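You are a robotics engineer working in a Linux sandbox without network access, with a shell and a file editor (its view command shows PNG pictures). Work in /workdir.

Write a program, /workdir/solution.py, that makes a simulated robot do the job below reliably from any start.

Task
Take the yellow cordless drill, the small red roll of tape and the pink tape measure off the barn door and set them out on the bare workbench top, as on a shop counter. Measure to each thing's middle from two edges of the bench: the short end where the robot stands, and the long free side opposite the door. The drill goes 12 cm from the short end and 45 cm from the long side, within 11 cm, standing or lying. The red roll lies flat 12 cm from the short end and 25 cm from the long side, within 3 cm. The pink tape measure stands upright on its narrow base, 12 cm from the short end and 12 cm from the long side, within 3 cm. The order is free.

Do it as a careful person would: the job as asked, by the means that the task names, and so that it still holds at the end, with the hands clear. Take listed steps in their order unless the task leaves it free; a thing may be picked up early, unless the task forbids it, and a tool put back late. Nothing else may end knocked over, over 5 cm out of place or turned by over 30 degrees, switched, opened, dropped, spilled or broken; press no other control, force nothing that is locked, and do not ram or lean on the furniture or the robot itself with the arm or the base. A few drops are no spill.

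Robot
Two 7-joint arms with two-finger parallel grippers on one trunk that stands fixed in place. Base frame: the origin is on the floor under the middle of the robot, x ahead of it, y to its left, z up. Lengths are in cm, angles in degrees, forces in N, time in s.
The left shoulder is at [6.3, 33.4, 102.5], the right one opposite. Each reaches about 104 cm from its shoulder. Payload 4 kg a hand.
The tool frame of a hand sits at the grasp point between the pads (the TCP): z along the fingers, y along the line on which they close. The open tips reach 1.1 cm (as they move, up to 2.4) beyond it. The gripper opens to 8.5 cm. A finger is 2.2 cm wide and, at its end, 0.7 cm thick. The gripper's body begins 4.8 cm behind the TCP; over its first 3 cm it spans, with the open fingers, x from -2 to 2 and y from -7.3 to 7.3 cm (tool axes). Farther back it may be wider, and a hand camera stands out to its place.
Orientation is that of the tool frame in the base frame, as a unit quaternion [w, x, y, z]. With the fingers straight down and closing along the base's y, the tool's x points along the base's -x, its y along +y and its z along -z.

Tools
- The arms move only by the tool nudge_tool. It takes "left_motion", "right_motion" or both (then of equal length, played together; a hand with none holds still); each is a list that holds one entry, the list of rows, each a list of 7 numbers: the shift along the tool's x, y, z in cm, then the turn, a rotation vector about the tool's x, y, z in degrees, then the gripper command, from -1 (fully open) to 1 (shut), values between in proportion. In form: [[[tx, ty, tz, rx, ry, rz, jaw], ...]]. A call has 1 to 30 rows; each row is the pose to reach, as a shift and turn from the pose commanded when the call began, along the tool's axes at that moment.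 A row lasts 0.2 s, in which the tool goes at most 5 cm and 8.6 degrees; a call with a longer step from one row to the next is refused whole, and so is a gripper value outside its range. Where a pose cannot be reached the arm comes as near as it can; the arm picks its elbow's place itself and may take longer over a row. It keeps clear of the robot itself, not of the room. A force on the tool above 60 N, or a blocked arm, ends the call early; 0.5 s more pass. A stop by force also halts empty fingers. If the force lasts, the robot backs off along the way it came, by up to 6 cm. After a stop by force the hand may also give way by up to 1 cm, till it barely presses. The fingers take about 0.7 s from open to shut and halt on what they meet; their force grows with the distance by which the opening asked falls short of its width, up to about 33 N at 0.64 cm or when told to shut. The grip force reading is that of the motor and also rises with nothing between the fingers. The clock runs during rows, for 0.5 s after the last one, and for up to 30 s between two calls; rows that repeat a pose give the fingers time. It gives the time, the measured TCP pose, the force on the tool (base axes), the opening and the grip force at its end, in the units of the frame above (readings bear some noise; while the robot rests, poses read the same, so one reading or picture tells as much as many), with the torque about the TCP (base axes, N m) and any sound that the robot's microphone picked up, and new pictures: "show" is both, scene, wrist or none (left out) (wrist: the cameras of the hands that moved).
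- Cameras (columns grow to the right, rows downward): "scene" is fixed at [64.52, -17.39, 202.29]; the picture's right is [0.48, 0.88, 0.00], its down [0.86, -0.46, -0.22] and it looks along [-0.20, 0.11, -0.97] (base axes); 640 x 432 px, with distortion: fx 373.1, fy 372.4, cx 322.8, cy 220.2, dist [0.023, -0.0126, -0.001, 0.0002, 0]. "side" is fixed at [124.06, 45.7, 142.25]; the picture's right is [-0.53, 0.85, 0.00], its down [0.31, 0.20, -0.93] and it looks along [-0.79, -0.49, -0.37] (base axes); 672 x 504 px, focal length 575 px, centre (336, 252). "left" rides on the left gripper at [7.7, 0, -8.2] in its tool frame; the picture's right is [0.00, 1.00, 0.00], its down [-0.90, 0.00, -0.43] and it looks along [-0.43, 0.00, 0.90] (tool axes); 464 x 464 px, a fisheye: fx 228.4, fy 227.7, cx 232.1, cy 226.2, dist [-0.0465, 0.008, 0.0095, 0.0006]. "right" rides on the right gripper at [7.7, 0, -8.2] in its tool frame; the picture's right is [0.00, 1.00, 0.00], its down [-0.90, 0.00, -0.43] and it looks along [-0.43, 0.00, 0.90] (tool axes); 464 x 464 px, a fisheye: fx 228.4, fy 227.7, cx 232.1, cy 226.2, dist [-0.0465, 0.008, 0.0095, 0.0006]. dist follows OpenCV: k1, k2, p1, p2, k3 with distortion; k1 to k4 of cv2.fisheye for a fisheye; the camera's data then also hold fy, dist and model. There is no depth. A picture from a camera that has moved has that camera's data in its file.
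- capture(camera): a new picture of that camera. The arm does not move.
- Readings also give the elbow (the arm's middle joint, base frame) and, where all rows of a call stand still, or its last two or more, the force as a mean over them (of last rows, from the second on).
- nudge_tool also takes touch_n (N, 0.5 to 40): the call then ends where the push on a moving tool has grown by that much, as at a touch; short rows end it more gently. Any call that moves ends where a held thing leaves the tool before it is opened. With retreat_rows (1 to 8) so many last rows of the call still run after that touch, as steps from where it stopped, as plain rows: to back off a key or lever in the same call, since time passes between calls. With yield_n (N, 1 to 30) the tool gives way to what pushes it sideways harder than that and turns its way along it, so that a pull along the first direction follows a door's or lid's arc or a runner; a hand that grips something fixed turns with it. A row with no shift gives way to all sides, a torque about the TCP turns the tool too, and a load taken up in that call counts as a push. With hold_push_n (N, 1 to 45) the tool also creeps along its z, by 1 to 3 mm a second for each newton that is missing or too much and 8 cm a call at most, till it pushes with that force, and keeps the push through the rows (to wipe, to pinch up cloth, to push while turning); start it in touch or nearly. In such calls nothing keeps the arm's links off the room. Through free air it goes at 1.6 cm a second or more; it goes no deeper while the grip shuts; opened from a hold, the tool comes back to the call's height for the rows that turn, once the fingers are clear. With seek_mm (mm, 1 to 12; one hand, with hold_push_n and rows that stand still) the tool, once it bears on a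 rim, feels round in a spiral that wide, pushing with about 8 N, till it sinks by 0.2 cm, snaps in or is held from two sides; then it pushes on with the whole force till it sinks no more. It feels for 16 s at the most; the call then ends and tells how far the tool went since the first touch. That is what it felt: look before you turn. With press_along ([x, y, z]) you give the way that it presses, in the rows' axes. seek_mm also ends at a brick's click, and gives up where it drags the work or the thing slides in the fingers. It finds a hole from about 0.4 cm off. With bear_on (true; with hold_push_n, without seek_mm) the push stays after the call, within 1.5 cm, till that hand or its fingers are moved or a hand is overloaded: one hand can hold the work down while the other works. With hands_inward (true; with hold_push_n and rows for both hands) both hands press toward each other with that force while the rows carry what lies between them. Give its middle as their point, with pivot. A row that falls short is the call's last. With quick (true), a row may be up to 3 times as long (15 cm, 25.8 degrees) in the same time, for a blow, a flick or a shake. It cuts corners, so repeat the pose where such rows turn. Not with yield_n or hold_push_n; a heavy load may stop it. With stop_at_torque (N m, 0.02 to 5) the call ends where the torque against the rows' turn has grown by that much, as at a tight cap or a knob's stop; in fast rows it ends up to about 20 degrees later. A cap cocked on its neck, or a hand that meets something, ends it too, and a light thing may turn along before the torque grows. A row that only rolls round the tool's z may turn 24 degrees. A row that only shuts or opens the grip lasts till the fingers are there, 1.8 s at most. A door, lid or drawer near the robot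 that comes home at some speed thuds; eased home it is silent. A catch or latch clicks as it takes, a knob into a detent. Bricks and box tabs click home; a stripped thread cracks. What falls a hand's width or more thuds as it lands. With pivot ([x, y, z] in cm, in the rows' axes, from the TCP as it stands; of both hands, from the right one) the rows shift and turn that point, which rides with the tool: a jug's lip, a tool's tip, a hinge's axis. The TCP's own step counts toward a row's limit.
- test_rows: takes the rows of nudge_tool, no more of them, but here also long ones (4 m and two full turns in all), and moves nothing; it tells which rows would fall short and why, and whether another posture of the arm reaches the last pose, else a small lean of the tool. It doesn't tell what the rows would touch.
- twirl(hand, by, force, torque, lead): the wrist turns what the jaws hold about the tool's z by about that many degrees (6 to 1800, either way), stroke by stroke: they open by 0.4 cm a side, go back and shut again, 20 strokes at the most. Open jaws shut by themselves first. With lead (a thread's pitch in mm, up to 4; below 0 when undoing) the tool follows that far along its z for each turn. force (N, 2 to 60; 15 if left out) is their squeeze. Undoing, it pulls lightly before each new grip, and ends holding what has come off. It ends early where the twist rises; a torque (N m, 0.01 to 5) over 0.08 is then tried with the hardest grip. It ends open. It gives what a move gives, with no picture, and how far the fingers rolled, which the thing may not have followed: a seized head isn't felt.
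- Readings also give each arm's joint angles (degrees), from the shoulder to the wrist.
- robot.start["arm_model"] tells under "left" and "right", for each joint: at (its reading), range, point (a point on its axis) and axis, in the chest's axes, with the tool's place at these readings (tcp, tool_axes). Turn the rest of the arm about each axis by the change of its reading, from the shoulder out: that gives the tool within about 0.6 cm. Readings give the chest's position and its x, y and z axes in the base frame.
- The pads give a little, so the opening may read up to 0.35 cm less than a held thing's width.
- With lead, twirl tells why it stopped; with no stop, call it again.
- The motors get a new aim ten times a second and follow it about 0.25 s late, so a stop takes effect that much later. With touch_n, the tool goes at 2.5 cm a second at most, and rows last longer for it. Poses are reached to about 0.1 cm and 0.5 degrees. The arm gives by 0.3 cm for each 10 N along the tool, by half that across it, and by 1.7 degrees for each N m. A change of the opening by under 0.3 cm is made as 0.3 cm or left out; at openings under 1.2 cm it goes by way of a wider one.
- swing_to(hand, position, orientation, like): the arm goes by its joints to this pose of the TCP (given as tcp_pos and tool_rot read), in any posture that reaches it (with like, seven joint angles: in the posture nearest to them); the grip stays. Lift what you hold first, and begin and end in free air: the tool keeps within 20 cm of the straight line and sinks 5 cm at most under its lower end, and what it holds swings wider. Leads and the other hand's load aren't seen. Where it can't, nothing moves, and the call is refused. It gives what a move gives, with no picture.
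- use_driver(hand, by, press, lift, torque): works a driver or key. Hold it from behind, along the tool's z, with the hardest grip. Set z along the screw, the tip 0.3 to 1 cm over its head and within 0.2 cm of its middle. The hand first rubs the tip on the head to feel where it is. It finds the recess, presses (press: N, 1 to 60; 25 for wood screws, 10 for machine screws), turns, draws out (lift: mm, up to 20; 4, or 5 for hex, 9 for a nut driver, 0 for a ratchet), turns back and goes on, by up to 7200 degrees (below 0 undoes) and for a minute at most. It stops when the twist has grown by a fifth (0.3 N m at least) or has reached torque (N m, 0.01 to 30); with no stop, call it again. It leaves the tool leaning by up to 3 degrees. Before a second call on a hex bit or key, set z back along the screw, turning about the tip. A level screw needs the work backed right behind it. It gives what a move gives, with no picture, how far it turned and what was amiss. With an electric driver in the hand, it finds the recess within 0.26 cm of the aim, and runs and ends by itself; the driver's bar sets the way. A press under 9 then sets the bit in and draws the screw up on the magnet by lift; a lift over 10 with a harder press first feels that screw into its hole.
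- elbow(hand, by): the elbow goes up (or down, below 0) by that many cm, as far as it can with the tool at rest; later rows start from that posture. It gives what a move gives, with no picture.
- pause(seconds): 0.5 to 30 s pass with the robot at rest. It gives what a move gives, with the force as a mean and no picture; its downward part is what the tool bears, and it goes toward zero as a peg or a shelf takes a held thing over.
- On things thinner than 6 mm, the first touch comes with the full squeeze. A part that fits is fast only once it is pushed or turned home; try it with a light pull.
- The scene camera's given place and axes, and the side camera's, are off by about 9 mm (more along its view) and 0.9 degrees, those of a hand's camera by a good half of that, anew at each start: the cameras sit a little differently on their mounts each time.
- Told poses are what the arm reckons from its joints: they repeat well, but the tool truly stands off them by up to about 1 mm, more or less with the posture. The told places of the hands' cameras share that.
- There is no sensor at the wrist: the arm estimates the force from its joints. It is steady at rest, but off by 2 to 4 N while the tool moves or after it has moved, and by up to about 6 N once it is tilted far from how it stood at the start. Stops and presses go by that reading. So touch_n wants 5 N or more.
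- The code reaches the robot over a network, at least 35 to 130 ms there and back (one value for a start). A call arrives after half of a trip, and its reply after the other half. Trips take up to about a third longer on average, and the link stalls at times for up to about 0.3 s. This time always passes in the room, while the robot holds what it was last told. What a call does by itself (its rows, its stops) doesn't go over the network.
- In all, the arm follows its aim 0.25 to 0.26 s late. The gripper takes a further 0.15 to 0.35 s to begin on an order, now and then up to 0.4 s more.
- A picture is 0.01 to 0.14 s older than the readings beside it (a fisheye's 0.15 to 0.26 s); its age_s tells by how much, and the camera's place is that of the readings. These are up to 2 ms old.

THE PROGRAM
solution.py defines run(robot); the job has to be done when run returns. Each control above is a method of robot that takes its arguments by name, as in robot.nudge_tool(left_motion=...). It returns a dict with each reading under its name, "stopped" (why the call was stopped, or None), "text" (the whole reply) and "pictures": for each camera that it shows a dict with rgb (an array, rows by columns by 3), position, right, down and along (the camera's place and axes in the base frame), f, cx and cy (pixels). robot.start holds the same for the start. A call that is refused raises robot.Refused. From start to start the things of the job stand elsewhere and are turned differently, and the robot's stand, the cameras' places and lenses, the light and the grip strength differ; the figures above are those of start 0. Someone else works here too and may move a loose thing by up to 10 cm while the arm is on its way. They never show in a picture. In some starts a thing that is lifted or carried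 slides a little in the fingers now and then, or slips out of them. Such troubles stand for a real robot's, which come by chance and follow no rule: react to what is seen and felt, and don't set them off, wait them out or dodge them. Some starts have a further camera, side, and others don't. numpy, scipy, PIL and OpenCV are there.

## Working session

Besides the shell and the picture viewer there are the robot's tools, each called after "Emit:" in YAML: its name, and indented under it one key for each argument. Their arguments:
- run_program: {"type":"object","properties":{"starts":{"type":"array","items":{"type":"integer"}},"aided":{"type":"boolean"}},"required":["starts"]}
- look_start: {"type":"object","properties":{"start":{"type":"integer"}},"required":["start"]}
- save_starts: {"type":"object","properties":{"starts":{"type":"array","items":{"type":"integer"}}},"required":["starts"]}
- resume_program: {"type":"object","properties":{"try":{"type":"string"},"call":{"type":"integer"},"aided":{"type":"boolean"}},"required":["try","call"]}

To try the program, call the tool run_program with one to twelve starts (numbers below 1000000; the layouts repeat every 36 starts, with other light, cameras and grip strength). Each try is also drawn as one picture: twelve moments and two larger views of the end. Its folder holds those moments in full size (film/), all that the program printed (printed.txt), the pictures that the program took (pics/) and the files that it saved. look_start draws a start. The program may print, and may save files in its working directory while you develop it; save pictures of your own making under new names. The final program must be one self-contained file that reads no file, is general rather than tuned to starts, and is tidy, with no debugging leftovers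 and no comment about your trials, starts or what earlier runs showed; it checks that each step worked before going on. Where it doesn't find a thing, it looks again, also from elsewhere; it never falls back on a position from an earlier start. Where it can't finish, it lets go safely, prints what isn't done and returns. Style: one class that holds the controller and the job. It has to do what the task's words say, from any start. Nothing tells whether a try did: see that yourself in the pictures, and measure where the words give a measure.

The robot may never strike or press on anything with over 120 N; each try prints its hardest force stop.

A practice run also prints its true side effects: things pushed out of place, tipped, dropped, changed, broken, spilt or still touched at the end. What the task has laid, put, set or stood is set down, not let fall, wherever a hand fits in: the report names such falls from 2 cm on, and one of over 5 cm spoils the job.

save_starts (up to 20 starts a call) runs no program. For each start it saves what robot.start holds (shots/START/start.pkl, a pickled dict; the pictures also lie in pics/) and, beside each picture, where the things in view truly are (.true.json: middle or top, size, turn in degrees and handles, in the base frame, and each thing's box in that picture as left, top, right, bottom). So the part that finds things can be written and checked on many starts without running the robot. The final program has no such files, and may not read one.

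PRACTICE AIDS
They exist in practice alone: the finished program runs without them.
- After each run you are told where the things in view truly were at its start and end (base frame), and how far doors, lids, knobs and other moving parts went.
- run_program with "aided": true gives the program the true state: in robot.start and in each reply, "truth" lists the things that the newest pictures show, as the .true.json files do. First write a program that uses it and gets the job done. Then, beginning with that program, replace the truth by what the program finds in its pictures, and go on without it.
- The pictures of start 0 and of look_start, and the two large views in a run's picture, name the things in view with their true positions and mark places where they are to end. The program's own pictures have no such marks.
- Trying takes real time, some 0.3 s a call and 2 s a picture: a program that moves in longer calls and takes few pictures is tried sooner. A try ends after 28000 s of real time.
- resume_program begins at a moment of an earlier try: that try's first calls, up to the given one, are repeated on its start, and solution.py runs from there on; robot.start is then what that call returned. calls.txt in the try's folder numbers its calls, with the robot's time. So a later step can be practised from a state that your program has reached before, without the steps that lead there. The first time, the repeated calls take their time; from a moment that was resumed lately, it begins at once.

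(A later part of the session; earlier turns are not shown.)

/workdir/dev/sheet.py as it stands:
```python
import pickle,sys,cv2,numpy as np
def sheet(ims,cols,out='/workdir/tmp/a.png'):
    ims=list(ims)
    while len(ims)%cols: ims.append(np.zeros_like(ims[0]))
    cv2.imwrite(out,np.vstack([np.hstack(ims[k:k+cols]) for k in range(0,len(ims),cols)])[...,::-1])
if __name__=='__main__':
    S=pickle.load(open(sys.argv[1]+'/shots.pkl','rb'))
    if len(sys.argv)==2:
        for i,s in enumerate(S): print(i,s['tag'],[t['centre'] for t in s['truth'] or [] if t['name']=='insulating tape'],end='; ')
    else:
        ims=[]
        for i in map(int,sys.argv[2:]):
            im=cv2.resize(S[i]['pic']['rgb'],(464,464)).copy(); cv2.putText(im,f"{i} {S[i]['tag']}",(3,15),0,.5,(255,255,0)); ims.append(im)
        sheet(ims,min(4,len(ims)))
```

View /workdir/tmp/a.png

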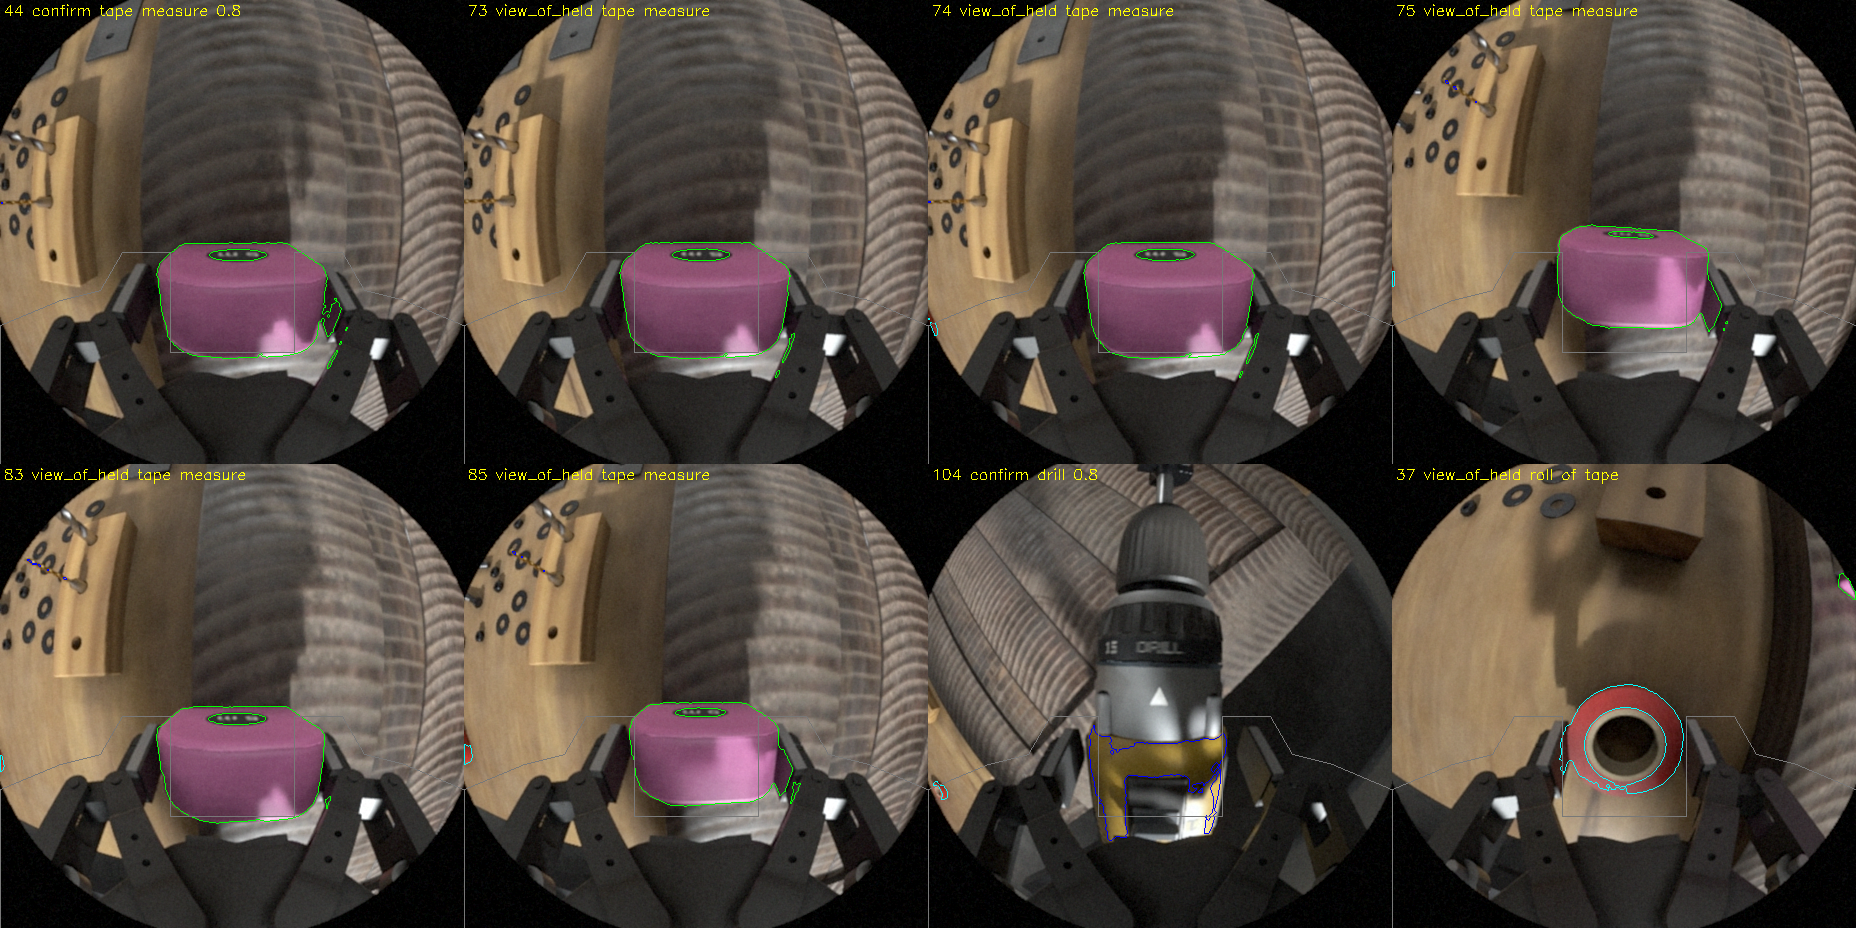

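```bash
cd /workdir && cat dev/core.py
```

```text
"""Takes a drill, a roll of tape and a tape measure off a barn door and sets them out on a workbench.

The right arm does the job. Poses are in the base frame, in cm and degrees. Places on the furniture
are given as (u, v): the distances from the bench's short end and from its long free side.
"""

from itertools import combinations, product

import cv2
import numpy as np
from scipy import ndimage, sparse
from scipy.optimize import least_squares
from scipy.sparse.csgraph import dijkstra
from scipy.spatial.transform import Rotation, Slerp

DRILL, ROLL, MEASURE = 'drill', 'roll of tape', 'tape measure'
GOALS = {DRILL: (12, 45), ROLL: (12, 25), MEASURE: (12, 12)}
TOLERANCE = {DRILL: 5.0, ROLL: 1.5, MEASURE: 1.5}
PARKING = (-12, 97)       # on the door's end rail, where the drill is out of the arm's way
TURNING_SPOT = (10, 43)   # near enough to the shoulder to stand a fallen thing up

# The furniture as boxes (u from, u to, v from, v to, top); later ones lie on earlier ones.
BENCH_TOP, DOOR_EDGE = 86.0, 60
FURNITURE = [(0, 190, 0, 60, BENCH_TOP), (-20, 190, 60, 152, 90.4), (-6, 190, 74, 138, 89.1)]
CLUTTER = [(26, 190, 26, 56, 92.0), (24, 40, 48, 55, 100.0)]
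MAP_U, MAP_V = np.arange(-59.5, 110), np.arange(-29.5, 160)

UP = np.array([0.0, 0.0, 1.0])
UPPER_ARM, FOREARM, HAND_LENGTH = 42.08, 31.43, 30.97
SAFE_HEIGHT = 126.0   # the hand passes over everything here
STANDOFF = 14.0
CARRY_GAP = 1.1       # things ride this low, so that one that slips lands on its feet

# Where the open gripper shows in the hand camera's picture, with a margin.
GRIPPER_IN_VIEW = np.array([
    (0, 464), (0, 325), (60, 300), (100, 290), (122, 252), (170, 252), (170, 352), (294, 352),
    (294, 252), (342, 252), (364, 290), (404, 300), (464, 325), (464, 464)])
ANGLES = np.radians(np.arange(0, 360, 7.5))
COMPASS = np.array([np.cos(ANGLES), np.sin(ANGLES)])


def turn(degrees, axis=UP):
    return Rotation.from_rotvec(degrees * np.asarray(axis, float), degrees=True).as_matrix()


def heading(vector):
    return np.degrees(np.arctan2(vector[1], vector[0]))


def wrap(degrees):
    return (degrees + 180) % 360 - 180


def facing(yaw, tilt):
    """The tool's axes with the fingers down, leaning toward yaw by tilt, the camera on that side."""
    return turn(yaw) @ turn(-tilt, (0, 1, 0)) @ np.diag([1.0, -1.0, -1.0])


def grid(xs, ys, zs):
    return np.array(list(product(xs, ys, zs)), float)


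def ring(radius, z):
    return np.c_[radius * COMPASS[:, ::3].T, np.full(16, z)]


def drill_housing():
    """The yellow part of the drill; x runs toward the bit along its axis, z is up."""
    square = np.sign(COMPASS[:, ::2]) * abs(COMPASS[:, ::2]) ** 0.8
    sections = [(-3.8, 3.1, 3.2), (-1.5, 3.05, 3.55), (2.5, 3.1, 3.4), (3.0, 2.9, 3.0)]
    return np.array([(x, wide * y, high * z) for x, wide, high in sections for y, z in square.T])


def measure_case():
    """The pink case of the tape measure; x runs toward the lock slider, z is up from the base."""
    arc, points = COMPASS[:, :13:2].T, []
    for inset, half in ((0, 1.35), (0.17, 1.73), (0.55, 1.9)):
        profile = np.vstack([(0.7, 1.1) + (2.56 - inset) * arc, (-2.29, 2.08) + (1.58 - inset) * arc * (-1, 1),
                             (inset - 3.87, inset - 3.5), (3.26 - inset, inset - 3.5)])
        points += [(x, 0.09 + y, z) for x, z in profile for y in (-half, half)]
    return np.array(points)


# coloured: the hull of the coloured part; body: the hull of the whole thing; rests: the ways it can
# rest; marks: (point, normal, whether it is coloured), which tell front from back; foot: the
# radius that has to be on level ground.
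MODELS = {
    DRILL: dict(
        coloured=drill_housing(),
        body=np.vstack([grid((-4.9, 0.8, 6.5), (-3.7, 0, 3.7), (-22.2,)), grid((-6.4, 8), (-3.4, 3.4), (-3.4, 4)),
                        grid((14, 20), (-2, 2), (-2, 2))]),
        rests=[np.eye(3)],
        marks=[((1.3, 0, 3.4), UP, False), ((-2.2, 0, 3.4), UP, True)],
        foot=4),
    ROLL: dict(
        coloured=np.vstack([ring(3.17, -1.0) @ turn(a) for a in (0, 11)] + [ring(3.17, 1.0) @ turn(a) for a in (0, 11)]),
        body=np.vstack([ring(3.1, -0.95), ring(3.1, 0.95)]),
        rests=[np.eye(3), turn(90, (1, 0, 0))],
        marks=[],
        foot=2),
    MEASURE: dict(
        coloured=measure_case(),
        body=grid((-3.8, 0, 3.8), (-1.9, 1.9), (-3.5, 3.5)),
        rests=[np.eye(3), turn(90, (1, 0, 0)), turn(-90, (1, 0, 0)), turn(180, (1, 0, 0)), turn(-90, (0, 1, 0))],
        marks=[((3.5, 0.1, 0), (1, 0, 0), False), ((-3.87, 0.1, 0), (-1, 0, 0), True)],
        foot=2),
}

# Points on the open gripper, the camera and the wrist, in the tool's axes.
HAND = np.vstack([grid((-1.1, 1.1), (-5, 5), (1.1,)), grid((-1.1, 1.1), (-6.2, 6.2), (-2.5,)),
                  grid((-2, 2), (-7.3, -3.5, 0, 3.5, 7.3), (-4.8, -7.8)), grid((5.5, 10), (-2.5, 2.5), (-7, -11))]
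                 + [ring(radius, z)[::2] for radius, z in ((4.5, -11), (5, -16), (5.5, -21), (5.5, -26), (6, -32))])


def project(picture, points):
    """The pixels at which points of the base frame show."""
    x, y, z = np.moveaxis((points - picture['eye']) @ picture['axes'].T, -1, 0)
    if picture.get('model') == 'fisheye':
        radius = np.hypot(x, y) + 1e-9
        angle = np.arctan2(radius, z)
        scale = angle * np.polyval([*picture['dist'][::-1], 1], angle ** 2) / radius
        x, y = x * scale, y * scale
    else:
        k1, k2, p1, p2, k3 = picture.get('dist', np.zeros(5))
        x, y = x / np.maximum(z, 1), y / np.maximum(z, 1)
        r2 = np.minimum(x * x + y * y, 2.5)
        scale = np.polyval([k3, k2, k1, 1], r2)
        x, y = (x * scale + 2 * p1 * x * y + p2 * (r2 + 2 * x * x), y * scale + 2 * p2 * x * y + p1 * (r2 + 2 * y * y))
    return np.stack([picture['f'] * x + picture['cx'], picture.get('fy', picture['f']) * y + picture['cy']], -1)


def rays(picture, pixels):
    """The unit directions, in the base frame, in which pixels look."""
    matrix = np.array([[picture['f'], 0, picture['cx']], [0, picture.get('fy', picture['f']), picture['cy']], [0, 0, 1]])
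    undistort = cv2.fisheye.undistortPoints if picture.get('model') == 'fisheye' else cv2.undistortPoints
    flat = undistort(np.array(pixels, float).reshape(-1, 1, 2), matrix, np.array(picture.get('dist', np.zeros(5)), float))
    along = np.c_[flat.reshape(-1, 2), np.ones(len(flat))] @ picture['axes']
    return along / np.linalg.norm(along, axis=1, keepdims=True)


def sample(picture, image, points):
    """The values of an image of the picture at a 2-D array of points; nan where they are hidden."""
    pixels = project(picture, points).astype(np.float32)
    shown = np.where(picture['open'], image, np.nan).astype(np.float32)
    return cv2.remap(shown, pixels[..., 0], pixels[..., 1], cv2.INTER_LINEAR, borderValue=np.nan)


def colour_mask(picture, name):
    """Pixels of the thing's colour, with the highlights that border on them."""
    red, green, blue = np.moveaxis(cv2.GaussianBlur(picture['rgb'].astype(np.float32), (0, 0), 0.8) + 6, -1, 0)
    a, b = np.log(red / green), np.log(blue / green)
    if name == DRILL:
        sure, glare = (b < -0.62) & (a < -0.45 * b), (b < -0.3) & (a < -0.25 * b)
    elif name == ROLL:
        sure, glare = (a > 0.6) & (b > -0.4) & (b < 0.45 * a - 0.15), (a > 0.42) & (abs(b) < 0.3 * a)
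    else:
        sure, glare = (a > 0.25) & (b > 0.12), (a > 0.12) & (b > 0.1)
    sure = ndimage.binary_opening(sure & (red > 36), np.ones((2, 2)))
    return ndimage.binary_propagation(sure, mask=sure | (glare & (red > 190)))


class Job:
    """Finds the bench and the things, and carries one thing after the other to its place."""

    def __init__(self, robot):
        self.robot = robot
        self.now = robot.start
        chest, axes = np.array(self.now['chest position']), np.array(self.now['chest axes'])
        self.shoulder = {hand: chest + np.array(self.now['arm_model'][hand]['point'][1]) @ axes
                         for hand in ('left', 'right')}
        self.jaw = -1.0
        self.mount = np.zeros(6)         # how the hand camera sits off its given place and axes
        self.corner, self.bench_yaw = np.zeros(2), 0.0
        self.floor_plan = self.draw(np.zeros((len(MAP_U), len(MAP_V))), FURNITURE)
        self.things = {}                 # name: (middle, axes)
        self.known = set()               # things whose pose a close look has confirmed
        self.in_scene = {}               # name: where the scene camera last saw it
        self.abandoned = set()

    # ---- The bench's frame and the map of heights ----

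    def at(self, u, v, z):
        """The point of the base frame at (u, v) and the height z."""
        u, v, z = np.broadcast_arrays(u, v, z)
        return np.stack([u, -v, z], -1) @ turn(self.bench_yaw).T + (*self.corner, 0)

    def uv(self, points):
        return ((points - (*self.corner, 0)) @ turn(self.bench_yaw))[..., :2] * (1, -1)

    def cells(self, points):
        index = np.round(self.uv(points) - (MAP_U[0], MAP_V[0])).astype(int)
        return index[..., 0].clip(0, len(MAP_U) - 1), index[..., 1].clip(0, len(MAP_V) - 1)

    @staticmethod
    def draw(heights, boxes):
        heights = heights.copy()
        for u0, u1, v0, v1, top in boxes:
            heights[np.ix_((u0 < MAP_U) & (MAP_U < u1), (v0 < MAP_V) & (MAP_V < v1))] = top
        return heights

    def terrain(self, margin, without=None):
        """The map of the highest thing within a margin of each cell."""
        heights = self.draw(self.floor_plan, CLUTTER)
        for name, (middle, axes) in self.things.items():
            if name != without:
                body = MODELS[name]['body'] @ axes.T
                if name not in self.known:
                    body = ring(np.hypot(*body.T[:2]).max() + 1, body[:, 2].max())
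                cover = np.zeros(heights.shape, np.uint8)
                cv2.fillConvexPoly(cover, cv2.convexHull(np.stack(self.cells(middle + body)[::-1], -1).astype(np.int32)), 1)
                heights = np.maximum(heights, cover * (middle + body)[:, 2].max())
        return self.widen(heights, margin)

    @staticmethod
    def widen(heights, radius):
        span = np.arange(-radius, radius + 1)
        return cv2.dilate(heights, (np.hypot(*np.meshgrid(span, span)) <= radius + 0.3).astype(np.uint8))

    def sunk(self, points, heights):
        """How far the deepest of the points lies below the map of heights."""
        return (heights[self.cells(points)] - points[..., 2]).max(-1)

    def resting(self, name, point, axes):
        """The middle of a thing that rests on the furniture below a point."""
        ground = max(self.floor_plan[self.cells(point)], BENCH_TOP)
        return np.array([*point[:2], ground - (MODELS[name]['body'] @ axes[2]).min()])

    # ---- Moving ----

    def pose(self, hand='right'):
        w, x, y, z = self.now[hand + '_tool_rot']
        return np.array(self.now[hand + '_tcp_pos']), Rotation.from_quat([x, y, z, w]).as_matrix()

    def azimuth(self, point, hand='right'):
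        return heading(point - self.shoulder[hand])

    def joints(self, point, axes):
        """The right arm's joint angles with the elbow up, or None if the pose is not well in reach."""
        wrist = point - HAND_LENGTH * axes[:, 2] - self.shoulder['right']
        reach = np.linalg.norm(wrist)
        if not 30 < reach < 70.5:
            return None
        elbow = np.arccos((reach ** 2 - UPPER_ARM ** 2 - FOREARM ** 2) / (2 * UPPER_ARM * FOREARM))
        lift = np.arccos(wrist[2] / reach) - np.arctan2(FOREARM * np.sin(elbow), UPPER_ARM + FOREARM * np.cos(elbow))
        rest = (turn(heading(wrist)) @ turn(np.degrees(lift + elbow), (0, 1, 0))).T @ axes @ turn(180)
        sign = 1 if rest[0, 2] >= 0 else -1
        angles = np.degrees([np.arctan2(wrist[1], wrist[0]), lift, 0, elbow,
                             -np.arctan2(sign * rest[1, 2], sign * rest[0, 2]), sign * np.arccos(rest[2, 2].clip(-1, 1)),
                             -np.arctan2(sign * rest[2, 1], -sign * rest[2, 0])])
        return angles if abs(angles[0]) < 150 and abs(angles[5]) < 113 and abs(angles[6]) < 160 else None

    def move(self, way, step=2.5, spin=6.0, hand='right', **options):
        """Follows a list of poses, by step cm and spin degrees a row. Tells whether it got to the end."""
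        points, axes = (np.array(part) for part in zip(self.pose(hand), *way))
        turns = Rotation.from_matrix(axes)
        effort = np.maximum(np.linalg.norm(np.diff(points, axis=0), axis=1) / step,
                            np.degrees((turns[:-1].inv() * turns[1:]).magnitude()) / spin)
        clock = np.r_[0, np.cumsum(effort + 1e-6)]
        ticks = np.linspace(0, clock[-1], int(np.ceil(clock[-1])) + 1)[1:]
        points = np.stack([np.interp(ticks, clock, column) for column in points.T], -1)
        turns = Slerp(clock, turns)(ticks)
        jaw = self.jaw if hand == 'right' else -1.0
        for first in range(0, len(ticks), 30):
            here, tool = self.pose(hand)
            goals = points[first:first + 30]
            spins = (Rotation.from_matrix(tool.T) * turns[first:first + 30]).as_rotvec(degrees=True)
            rows = np.c_[(goals - here) @ tool, spins, np.full(len(goals), jaw)]
            try:
                self.now = self.robot.nudge_tool(**{hand + '_motion': [rows.tolist()]}, **options)
            except self.robot.Refused:
                return False
            if self.now['stopped'] or np.linalg.norm(self.pose(hand)[0] - goals[-1]) > 1.2:
                return False
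        return True

    def shift(self, offset, **options):
        point, axes = self.pose()
        return self.move([(point + offset, axes)], **options)

    def grip(self, jaw):
        self.jaw = jaw
        self.now = self.robot.nudge_tool(right_motion=[[[0, 0, 0, 0, 0, 0, jaw]] * 2])

    def swing(self, point, axes):
        """Goes through free air to a pose, and arrives with the elbow up."""
        angles = self.joints(point, axes)
        if angles is None:
            return self.move([(point, axes)])
        x, y, z, w = Rotation.from_matrix(axes).as_quat().tolist()
        try:
            self.now = self.robot.swing_to(hand='right', position=point.tolist(), orientation=[w, x, y, z],
                                           like=angles.tolist())
        except self.robot.Refused:
            return self.move([(point, axes)])
        return not self.now['stopped'] and np.linalg.norm(self.pose()[0] - point) < 1.2

    def perch(self, point):
        """A pose above all things, over a point or as near to it as the arm gets there."""
        offset = (point - self.shoulder['right'])[:2]
        radius = np.linalg.norm(offset)
        over = self.shoulder['right'][:2] + offset * np.clip(radius, 24, 60) / radius
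        return np.array([*over, SAFE_HEIGHT]), facing(heading(offset), 24)

    def travel(self, point, axes):
        """Takes the empty hand to a pose: straight if there is room, else over the top."""
< truncated lines 307-596 >
...int = self.spot(name, picture)
            if point is not None:
                if name not in self.things or np.linalg.norm(point - self.in_scene.get(name, point)) > 3:
                    self.suppose(name, point)
                self.in_scene[name] = point

    def suppose(self, name, point):
        self.things[name] = (self.resting(name, point, np.eye(3)), np.eye(3))
        self.known.discard(name)

    def confirm(self, name, leeway):
        """Refines a thing's pose in a new picture. False if it is not within the leeway of where it was."""
        middle, axes = self.things[name]
        seen = self.outline(name, self.look(), middle, 6)
        if seen:
            misfit, *pose = self.fit(name, [seen], middle, axes)
            if misfit < 0.25 and np.linalg.norm(pose[0] - middle) < leeway:
                if seen['whole'].mean() > 0.6:
                    self.things[name] = (pose[0], axes if name == ROLL and axes[2, 2] > 0.9 else pose[1])
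                return True
        self.known.discard(name)
        return False

    # ---- Planning ----

    def grasps(self, name):
        """The ways to hold a thing as it rests now: the tool's yaw, tilt and point, and the opening."""
        middle, axes = self.things[name]
        if name == DRILL:
            for tilt in (18, 24, 30):
                yield heading(axes[:, 0]), tilt, middle + axes @ (1.3, 0, 0.4), 6.8
            return
        if name == ROLL and axes[2, 2] > 0.9:
            spans = [(self.azimuth(middle) + yaw, 6.1) for yaw in range(90, 270, 15)]
        else:
            widths = np.ptp(MODELS[name]['body'], axis=0)
            spans = [(heading(axis), width) for axis, width in zip(axes.T, widths) if abs(axis[2]) < 0.1]
        ground = middle[2] + (MODELS[name]['body'] @ axes[2]).min()
        for (across, width), side, tilt in product(spans, (-90, 90), range(-40, 65, 5)):
            tool = facing(across + side, tilt)
            tips = np.interp(width, (3, 6.2, 8.5), (2.4, 1.85, 1.1))
            lowest = ground + 0.25 - tips * tool[2, 2] + 1.1 * abs(tool[2, 0])
            point = middle + 0.4 * UP * (name == MEASURE and axes[2, 2] > 0.9)
            if point[2] < lowest - 0.5:
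                point = point - 0.012 * tilt * turn(across + side)[:, 0]
            yield across + side, tilt, np.array([*point[:2], max(point[2], lowest)]), width

    def plan(self, name, place, stand_up):
        """The best grasp with which the hand reaches both the thing and the place, or None."""
        middle, axes = self.things[name]
        heights, target = self.terrain(1, without=name), self.at(*place, 0)
        plans = []
        for yaw, tilt, point, width in self.grasps(name):
            tool = facing(yaw, tilt)
            crosswise = abs(axes[:, 2] @ tool[:, 1]) > 0.5
            if stand_up and crosswise:
                continue
            pitch = np.degrees(np.arctan2(axes[:, 2] @ turn(yaw)[:, 0], axes[2, 2])).clip(-90, 90) * stand_up
            for twist in (0,) if stand_up or crosswise else (-90, 90):
                end_yaw = self.azimuth(target) + twist
                end_tool = facing(end_yaw, tilt + pitch)
                carried = end_tool @ tool.T
                end = self.resting(name, target, carried @ axes) + carried @ (point - middle)
                poses = [(point, tool), (end, end_tool)]
                poses += [(p + offset, r) for p, r in poses for offset in (3 * UP, -STANDOFF * r[:, 2])]
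                if (-40 <= tilt + pitch <= 72 and all(self.joints(*pose) is not None for pose in poses)
                        and all(self.sunk(p + HAND @ r.T, heights) < -0.2 for p, r in poses)):
                    cost = abs(tilt - 20) + abs(tilt + pitch - 20) + 0.4 * abs(wrap(yaw - self.azimuth(point)))
                    cost += 0.1 * abs(wrap(end_yaw - yaw))
                    plans.append(dict(cost=cost, yaw=yaw, tilt=tilt, point=point, width=width, pitch=pitch,
                                      end=end, end_yaw=end_yaw))
        return min(plans, key=lambda plan: plan['cost'], default=None)

    def route(self, name, start, end):
        """Points about 1 cm apart from start to end, along which a thing would fall as little as can be."""
        radius = int(np.hypot(*MODELS[name]['body'][MODELS[name]['body'][:, 2] < 0].T[:2]).clip(0, 6).max())
        drop = self.terrain(radius + 2, without=name) + self.widen(-self.floor_plan, MODELS[name]['foot'])
        cost = 1 + 3 * drop.clip(0, 15) + 3 * (self.widen(-self.floor_plan, 8) == 0)
        index = np.arange(cost.size).reshape(cost.shape)
        inner = index[2:-2, 2:-2].ravel()
        graph = sparse.csr_matrix((cost.size, cost.size))
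        for du, dv in ((1, 0), (0, 1), (1, 1), (1, -1), (2, 1), (2, -1), (1, 2), (1, -2)):
            other = inner + du * cost.shape[1] + dv
            graph += sparse.csr_matrix((np.hypot(du, dv) * (cost.flat[inner] + cost.flat[other]), (inner, other)), graph.shape)
        nodes = [index[self.cells(start)]]
        ahead = dijkstra(graph, directed=False, indices=index[self.cells(end)], return_predecessors=True)[1]
        while ahead[nodes[-1]] >= 0:
            nodes.append(ahead[nodes[-1]])
        rows, columns = np.unravel_index(nodes, cost.shape)
        line = np.vstack([start[:2], self.at(MAP_U[rows], MAP_V[columns], 0)[1:-1, :2], end[:2]])
        length = np.r_[0, np.cumsum(np.linalg.norm(np.diff(line, axis=0), axis=1))]
        marks = np.linspace(0, length[-1], int(length[-1]) + 2)
        line = np.stack([np.interp(marks, length, column) for column in line.T], -1)
        return np.vstack([start[:2], ndimage.gaussian_filter1d(line, 1.5, axis=0, mode='nearest')[1:-1], end[:2]])

    def legs(self, name, plan, held):
        """Cuts the carry into legs that end over level ground: (poses, whether it passes over a drop)."""
        start, tool = self.pose()
        line = self.route(name, start, plan['end'])
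        parts = np.linspace(0, 1, len(line))
        tools = [turn(part * wrap(plan['end_yaw'] - plan['yaw'])) @ facing(plan['yaw'], plan['tilt'] + plan['pitch'])
                 for part in parts]
        pitching = [facing(plan['yaw'], plan['tilt'] + part * plan['pitch'])
                    for part in np.linspace(0, 1, int(abs(plan['pitch']) / 6))]
        tools = np.array(pitching + tools)
        line = np.c_[np.vstack([line[:1]] * len(pitching) + [line]), np.zeros(len(tools))]
        body = held[0] + MODELS[name]['body'] @ held[1].T
        heights = self.terrain(2, without=name)
        lowest = np.maximum(self.sunk(line[:, None] + body @ tools.transpose(0, 2, 1), heights) + CARRY_GAP,
                            self.sunk(line[:, None] + HAND @ tools.transpose(0, 2, 1), heights) + 0.5)
        apart = abs(np.arange(len(line))[:, None] - np.arange(len(line)))
        line[:, 2] = (lowest - 1.5 * (apart - 1).clip(0)).max(1)
        footing = -self.widen(-self.floor_plan, MODELS[name]['foot'])[self.cells(line + tools @ held[0])]
        exposed = line[:, 2] + (body @ tools[:, 2].T).min(0) - footing > CARRY_GAP + 0.5
        longest, legs, first = 8 if name == DRILL else 25, [], 0
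        for last in range(1, len(line)):
            if last == len(line) - 1 or not exposed[last] and (
                    exposed[last - 1] or exposed[last + 1] or last - first >= longest):
                legs.append((list(zip(line[first:last + 1], tools[first:last + 1])), exposed[first:last + 1].any()))
                first = last
        return legs

    # ---- Handling ----

    def load(self):
        return -self.now['right_contact_force'][2]

    def view_of_held(self, name):
        """The tangents, in pixels, to the thing between the fingers."""
        mask = colour_mask(self.look(settle=0), name)
        count, labels, stats, _ = cv2.connectedComponentsWithStats(mask.astype(np.uint8))
        between = np.bincount(labels[200:370, 180:284].ravel(), minlength=count)
        rows, columns = np.nonzero(mask & (between > 150)[labels])
        return (np.c_[columns, rows] @ COMPASS).max(0, initial=-1000)

    def approach(self, name, plan):
        """Brings the open fingers round a thing, checking on the way that it has stayed where it was."""
        middle, axes = self.things[name]
        offset, tool = axes.T @ (plan['point'] - middle), axes.T @ facing(plan['yaw'], plan['tilt'])
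        if not self.travel(plan['point'] - STANDOFF * (axes @ tool)[:, 2], axes @ tool):
            return False
        for distance in (7, 0):
            if not self.confirm(name, 1.2):
                return False
            middle, axes = self.things[name]
            way = [(middle + axes @ (offset - along * tool[:, 2]), axes @ tool) for along in (distance + 5, distance)]
            if not self.move(way, step=0.6, touch_n=8):
                return False
        plan['yaw'] = heading((axes @ tool)[:, 1]) + 90
        pose = self.things[name]
        there = self.confirm(name, 0.8)
        self.things[name] = pose
        return there

    def carry(self, name, plan):
        """Shuts the fingers and carries the thing over its place. Stops where it slides or snags."""
        empty = self.load()
        self.grip(1.0)
        width = self.now['right_gripper_width']
        if abs(width - plan['width']) > 0.5:
            return False
        (point, tool), (middle, axes) = self.pose(), self.things[name]
        held = (tool.T @ (middle - point), tool.T @ axes)
        view = None if name == DRILL else self.view_of_held(name)

        def still_held():
            point, tool = self.pose()
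            self.things[name] = (point + tool @ held[0], tool @ held[1])
            if abs(self.now['right_gripper_width'] - width) > 0.25:
                return False
            if name == DRILL:
                return self.load() - empty > 9
            return np.percentile(abs(self.view_of_held(name) - view), 70) < 6

        legs = self.legs(name, plan, held)
        lifted = (point + UP * CARRY_GAP, tool)
        for _ in range(2 if name == DRILL else 1):
            self.move([lifted], step=0.6)
        for way, exposed in legs:
            if not still_held():
                return False
            care = dict(touch_n=9) if name == DRILL and not exposed else {}
            if not self.move(way, step=0.5 if care else 2.2, spin=5, **care):
                if exposed and still_held():
                    self.move(way[:1], step=2.2)
                if not (still_held() and care):
                    return False
        return still_held()

    def set_down(self, name, empty):
        """Lowers what the fingers hold until the furniture bears it."""
        middle, axes = self.things[name]
        floor = self.pose()[0][2] - (middle - self.resting(name, middle, axes))[2]
        for push in (7, 12):
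            gap = self.pose()[0][2] - floor
            if gap > 0.25 and (name != DRILL or self.load() - empty > 9):
                self.shift(-UP * (gap + 0.3), step=0.3, touch_n=push)
        for _ in range(3):
            if name == DRILL and self.load() - empty > 4:
                self.shift(-UP * (self.load() - empty) / 33, step=0.2)
        self.things[name] = (self.resting(name, middle, axes), axes)

    def let_go(self, name, empty):
        """Sets down what is still between the fingers, opens them and draws the hand back."""
        holding = self.jaw > 0 and self.now['right_gripper_width'] > 1.2
        if holding:
            self.set_down(name, empty)
            self.grip(-1.0)
        point, tool = self.pose()
        back = point - STANDOFF * tool[:, 2]
        rise = 6 * UP if self.jaw > 0 or holding else -6 * tool[:, 2]
        self.move([(point + rise, tool), (np.array([*back[:2], max(back[2], point[2] + 9)]), tool)], step=1.5)
        if self.jaw > 0:
            self.grip(-1.0)

    def transfer(self, name, place):
        """One attempt to bring a thing to a place. False if the hand has no way to take it."""
        plan = self.plan(name, place, True)
        if plan is None and self.things[name][1][2, 2] < 0.9:
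            plan = self.plan(name, TURNING_SPOT, False)
        if plan is None:
            return False
        self.in_scene.pop(name, None)
        near = self.approach(name, plan)
        empty = self.load()
        arrived = near and self.carry(name, plan)
        if near or np.linalg.norm(self.pose()[0] - plan['point']) < STANDOFF - 2:
            self.let_go(name, empty)
        if not (arrived and self.confirm(name, 1.5)):
            self.known.discard(name)
        return True

    # ---- The job ----

    def distance(self, name, place):
        return np.linalg.norm(self.uv(self.things[name][0]) - place) if name in self.things else np.inf

    def done(self, name):
        return (name in self.known and self.distance(name, GOALS[name]) < TOLERANCE[name]
                and (name == DRILL or self.things[name][1][2, 2] > 0.9))

    def next_step(self):
        """The thing to see to next and where it goes, or None. The tall drill goes last and waits aside."""
        small = [name for name in (ROLL, MEASURE) if not self.done(name) and name not in self.abandoned]
        if not small:
            return None if self.done(DRILL) or DRILL in self.abandoned else (DRILL, GOALS[DRILL])
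        name = min(small, key=lambda name: self.distance(name, (0, DOOR_EDGE)))
        parked = DRILL in self.known and self.distance(DRILL, PARKING) < 7
        behind_it = self.distance(DRILL, GOALS[DRILL]) < 8 and self.distance(name, (12, 10)) < 20
        return (name, GOALS[name]) if parked or behind_it or DRILL in self.abandoned else (DRILL, PARKING)

    def work(self):
        picture, checked = self.look(), False
        for name in (ROLL, MEASURE):
            point = self.spot(name, picture)
            if point is not None:
                self.suppose(name, point)
        for _ in range(60):
            self.glance()
            step = self.next_step()
            needed = [DRILL] if step == (DRILL, PARKING) else GOALS
            unknown = [name for name in needed if name not in self.known | self.abandoned]
            if unknown:
                self.abandoned.update(name for name in unknown if not self.find(name))
            elif step:
                checked = False
                if not self.transfer(*step):
                    self.abandoned.add(step[0])
            elif checked:
                return
            else:
                checked = all([self.find(name) for name in GOALS if name not in self.abandoned])

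    def run(self):
        if not (self.make_room() and self.survey()):
            print('Not done: the bench could not be measured, so nothing was moved.')
            return
        self.work()
        self.travel(*self.perch(self.at(0, 40, 0)))
        missing = [name for name in GOALS if not self.done(name)]
        print('Not done: ' + ', '.join(missing) + ' not in place.' if missing else 'All three things are in place.')


def run(robot):
    Job(robot).run()
```

```bash
cd /workdir && cat dev/tail.py dev/brief.sh dev/show.py dev/lib.py; ls runs tmp dev shots
```

```text
# ---- development only ----
def run(robot):
    import sys, pickle, time, traceback
    real = sys.stdout
    sys.stdout = open('log.txt', 'w', buffering=1)
    np.set_printoptions(precision=2, suppress=True, linewidth=200)
    shots, truth, depth = [], {}, [0]
    names = {DRILL: 'cordless drill', ROLL: 'insulating tape', MEASURE: 'tape measure'}

    class Proxy:
        Refused, start = robot.Refused, robot.start
        calls = 0
        def __getattr__(self, key):
            def call(**kw):
                Proxy.calls += 1
                try:
                    r = getattr(robot, key)(**kw)
                except robot.Refused as e:
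                    print(' ' * depth[0], 'REFUSED', key, e); raise
                for t in r.get('truth') or []: truth[t['name']] = t
                if key == 'capture':
                    shots.append(dict(tag=tag[-1] if tag else '', cam=kw['camera'], pic=r['pictures'][kw['camera']], pose=job.pose(), truth=r.get('truth'), width=job.now['right_gripper_width'], mount=job.mount, frame=(job.corner, job.bench_yaw), things=dict(job.things)))
                elif key != 'pause':
                    extra = [l for l in r['text'].split('\n') if l and not l.startswith(('left_', 'right_', 'chest', 'time_s', 'truth', 'right joints', 'stopped in'))]
                    p = np.array(r['right_tcp_pos'])
                    print(' ' * depth[0], f"#{Proxy.calls} {key[:5]} t={r['time_s']:.1f} uvz={np.r_[job.uv(p), p[2]]} F={r['right_contact_force']} w={r['right_gripper_width']} q={np.round(r['right_joint angles']).astype(int).tolist()}", 'STOP ' + r['stopped'] if r['stopped'] else '', extra or '')
                return r
            return call

    tag = []
    job = Job(Proxy())

    def state(name):
        if name not in job.things: return ''
        m, a = job.things[name]; t = truth.get(names[name])
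        text = f"uvz={np.r_[job.uv(m), m[2]]} yaw={heading(a[:, 0]):.1f} up={a[2, 2]:.2f}"
        if t: text += f" err={(m - t['centre'] - UP * 7.2 * (name == DRILL)) @ a} dyaw={wrap(heading(a[:, 0]) - t['yaw'] + 90 * (name == DRILL)):.1f} ttilt={t['tilt']}"
        return text

    def trace(key, enter):
        inner = getattr(job, key)
        def outer(*a, **k):
            label = key + ' ' + ' '.join(str(x) for x in a if isinstance(x, (str, bool, tuple, float, int)) and not (isinstance(x, tuple) and isinstance(x[0], np.ndarray)))
            if enter: print(' ' * depth[0] + label)
            depth[0] += 1; tag.append(label); t0 = time.process_time()
            r = inner(*a, **k)
            depth[0] -= 1; tag.pop()
            out = r
            if key in ('fit',):
                if tag[-1].startswith('confirm'): print(' ' * depth[0] + f"misfit {r[0]:.3f} whole {a[1][0]['whole'].mean():.2f}")
                return r
            if key == 'recognise': out = f"{r[0]:.3f} marks {job.wrong_marks(a[0], a[1], *r[1:])} views {len(a[1])}"
            if key == 'plan' and r: out = {k: np.round(v, 1).tolist() for k, v in r.items()}
            if key == 'legs': out = [(len(w), bool(e), np.r_[job.uv(w[-1][0]), w[-1][0][2]].round(1).tolist()) for w, e in r]
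            if key == 'view_of_held':
                out = r[::6].round()
            if key == 'survey': out = (r, job.mount, job.corner, job.bench_yaw)
            print(' ' * depth[0] + f"<{label} pic{len(shots) - 1} {time.process_time() - t0:.1f}s: {out}", state(a[0]) if a and key in ('find', 'confirm', 'carry', 'view_of_held', 'transfer') else '')
            return r
        setattr(job, key, outer)

    for key in ('survey', 'find', 'transfer', 'approach', 'carry', 'let_go'): trace(key, True)
    for key in ('recognise', 'confirm', 'plan', 'legs', 'view_of_held', 'fit', 'suppose'): trace(key, False)
    try:
        job.run()
    except Exception:
        traceback.print_exc(file=sys.stdout); traceback.print_exc(file=real)
    finally:
        pickle.dump(shots, open('shots.pkl', 'wb'))
        print('missing', [n for n in GOALS if not job.done(n)], 't', job.now['time_s'], file=real)
#!/bin/bash
# brief log
grep -E "^(find|transfer|<find|<transfer)|STOP|REFUSED|False|Trace|Error|Not done|All three|reach|heard|suppose" $1/log.txt | grep -v "<legs" | sed -E 's/; the commanded pose now lies.*//; s/stopped in row/row/; s/\(right hand\): //' | cut -c1-${2:-200}
import sys,pickle; sys.path.insert(0,'/workdir/dev')
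import cv2,numpy as np
from core import *
from sheet import sheet
S=pickle.load(open(sys.argv[1]+'/shots.pkl','rb')); ims=[]
for i in map(int,sys.argv[2:]):
    s=S[i]; im=s['pic']['rgb'].copy(); im=(255*(im/255)**.8).astype(np.uint8)
    for n,c in ((MEASURE,(0,255,0)),(ROLL,(0,255,255)),(DRILL,(0,0,255))):
        cv2.drawContours(im,cv2.findContours(colour_mask(s['pic'],n).astype(np.uint8),cv2.RETR_LIST,cv2.CHAIN_APPROX_NONE)[0],-1,c,1)
    if s['cam']=='right': cv2.polylines(im,[GRIPPER_IN_VIEW],True,(120,120,120))
    im=cv2.resize(im,(464,464)); cv2.putText(im,f"{i} {s['tag']}",(3,15),0,.5,(255,255,0)); ims.append(im)
sheet(ims,min(4,len(ims)))
import pickle,json,glob,os,cv2,numpy as np
def project(p,P):
    Q=(np.asarray(P,float)-p['position'])@np.array([p['right'],p['down'],p['along']]).T
    fy=p.get('fy',p['f'])
    if p.get('model')=='fisheye':
        r=np.hypot(Q[...,0],Q[...,1])+1e-9; th=np.arctan2(r,Q[...,2]); k=p['dist']; t2=th*th
        s=th*(1+t2*(k[0]+t2*(k[1]+t2*(k[2]+t2*k[3]))))/r
        x,y=Q[...,0]*s,Q[...,1]*s
    else:
        x,y=Q[...,0]/Q[...,2],Q[...,1]/Q[...,2]
        if 'dist' in p:
            k1,k2,p1,p2,k3=p['dist']; r2=np.minimum(x*x+y*y,2.5); g=1+r2*(k1+r2*(k2+r2*k3))
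            x,y=x*g+2*p1*x*y+p2*(r2+2*x*x),y*g+p1*(r2+2*y*y)+2*p2*x*y
    return np.stack([p['f']*x+p['cx'],fy*y+p['cy']],-1)
def load(i):
    s=pickle.load(open(f'/workdir/shots/{i}/start.pkl','rb')); T={}
    for f in glob.glob(f'/workdir/shots/{i}/pics/*.true.json'):
        for t in json.load(open(f))['things']: T[t['name']]=t
    return s,T
def ids(): return sorted(int(d) for d in os.listdir('/workdir/shots'))
def bench(T):
    yaw=np.radians(T['tape measure']['yaw']-90); u=np.array([np.cos(yaw),np.sin(yaw)]); v=np.array([u[1],-u[0]])
    if 'workbench top' in T: c=np.array(T['workbench top']['top'][:2])-95*u-29.5*v
    else: c=np.array(T['cordless drill']['centre'][:2])+14.27*u-74.15*v
    return c,u,v
dev:
brief.sh
cal.py
core.py
data.py
exp1.py
exp2.py
exp3.py
lib.py
per.py
sheet.py
show.py
tail.py

runs:
003_start1
004_start0
005_start1
005_start12
005_start17
005_start2
005_start21
005_start22
005_start6
005_start7
006_start2
006_start22
006_start7
007_start2
007_start7

shots:
0
1
10
12
13
14
15
16
17
18
19
2
20
21
22
23
3
4
5
6
7
8
9

tmp:
D.pkl
a.png
b.png
c1.py
c2.py
c3.py
c4.py
c5.py
c6.py
cal.pkl
scene0.png
scene1.png
scene2.png
scene3.png
t.py
t1.py
t2.py
t3.py
```

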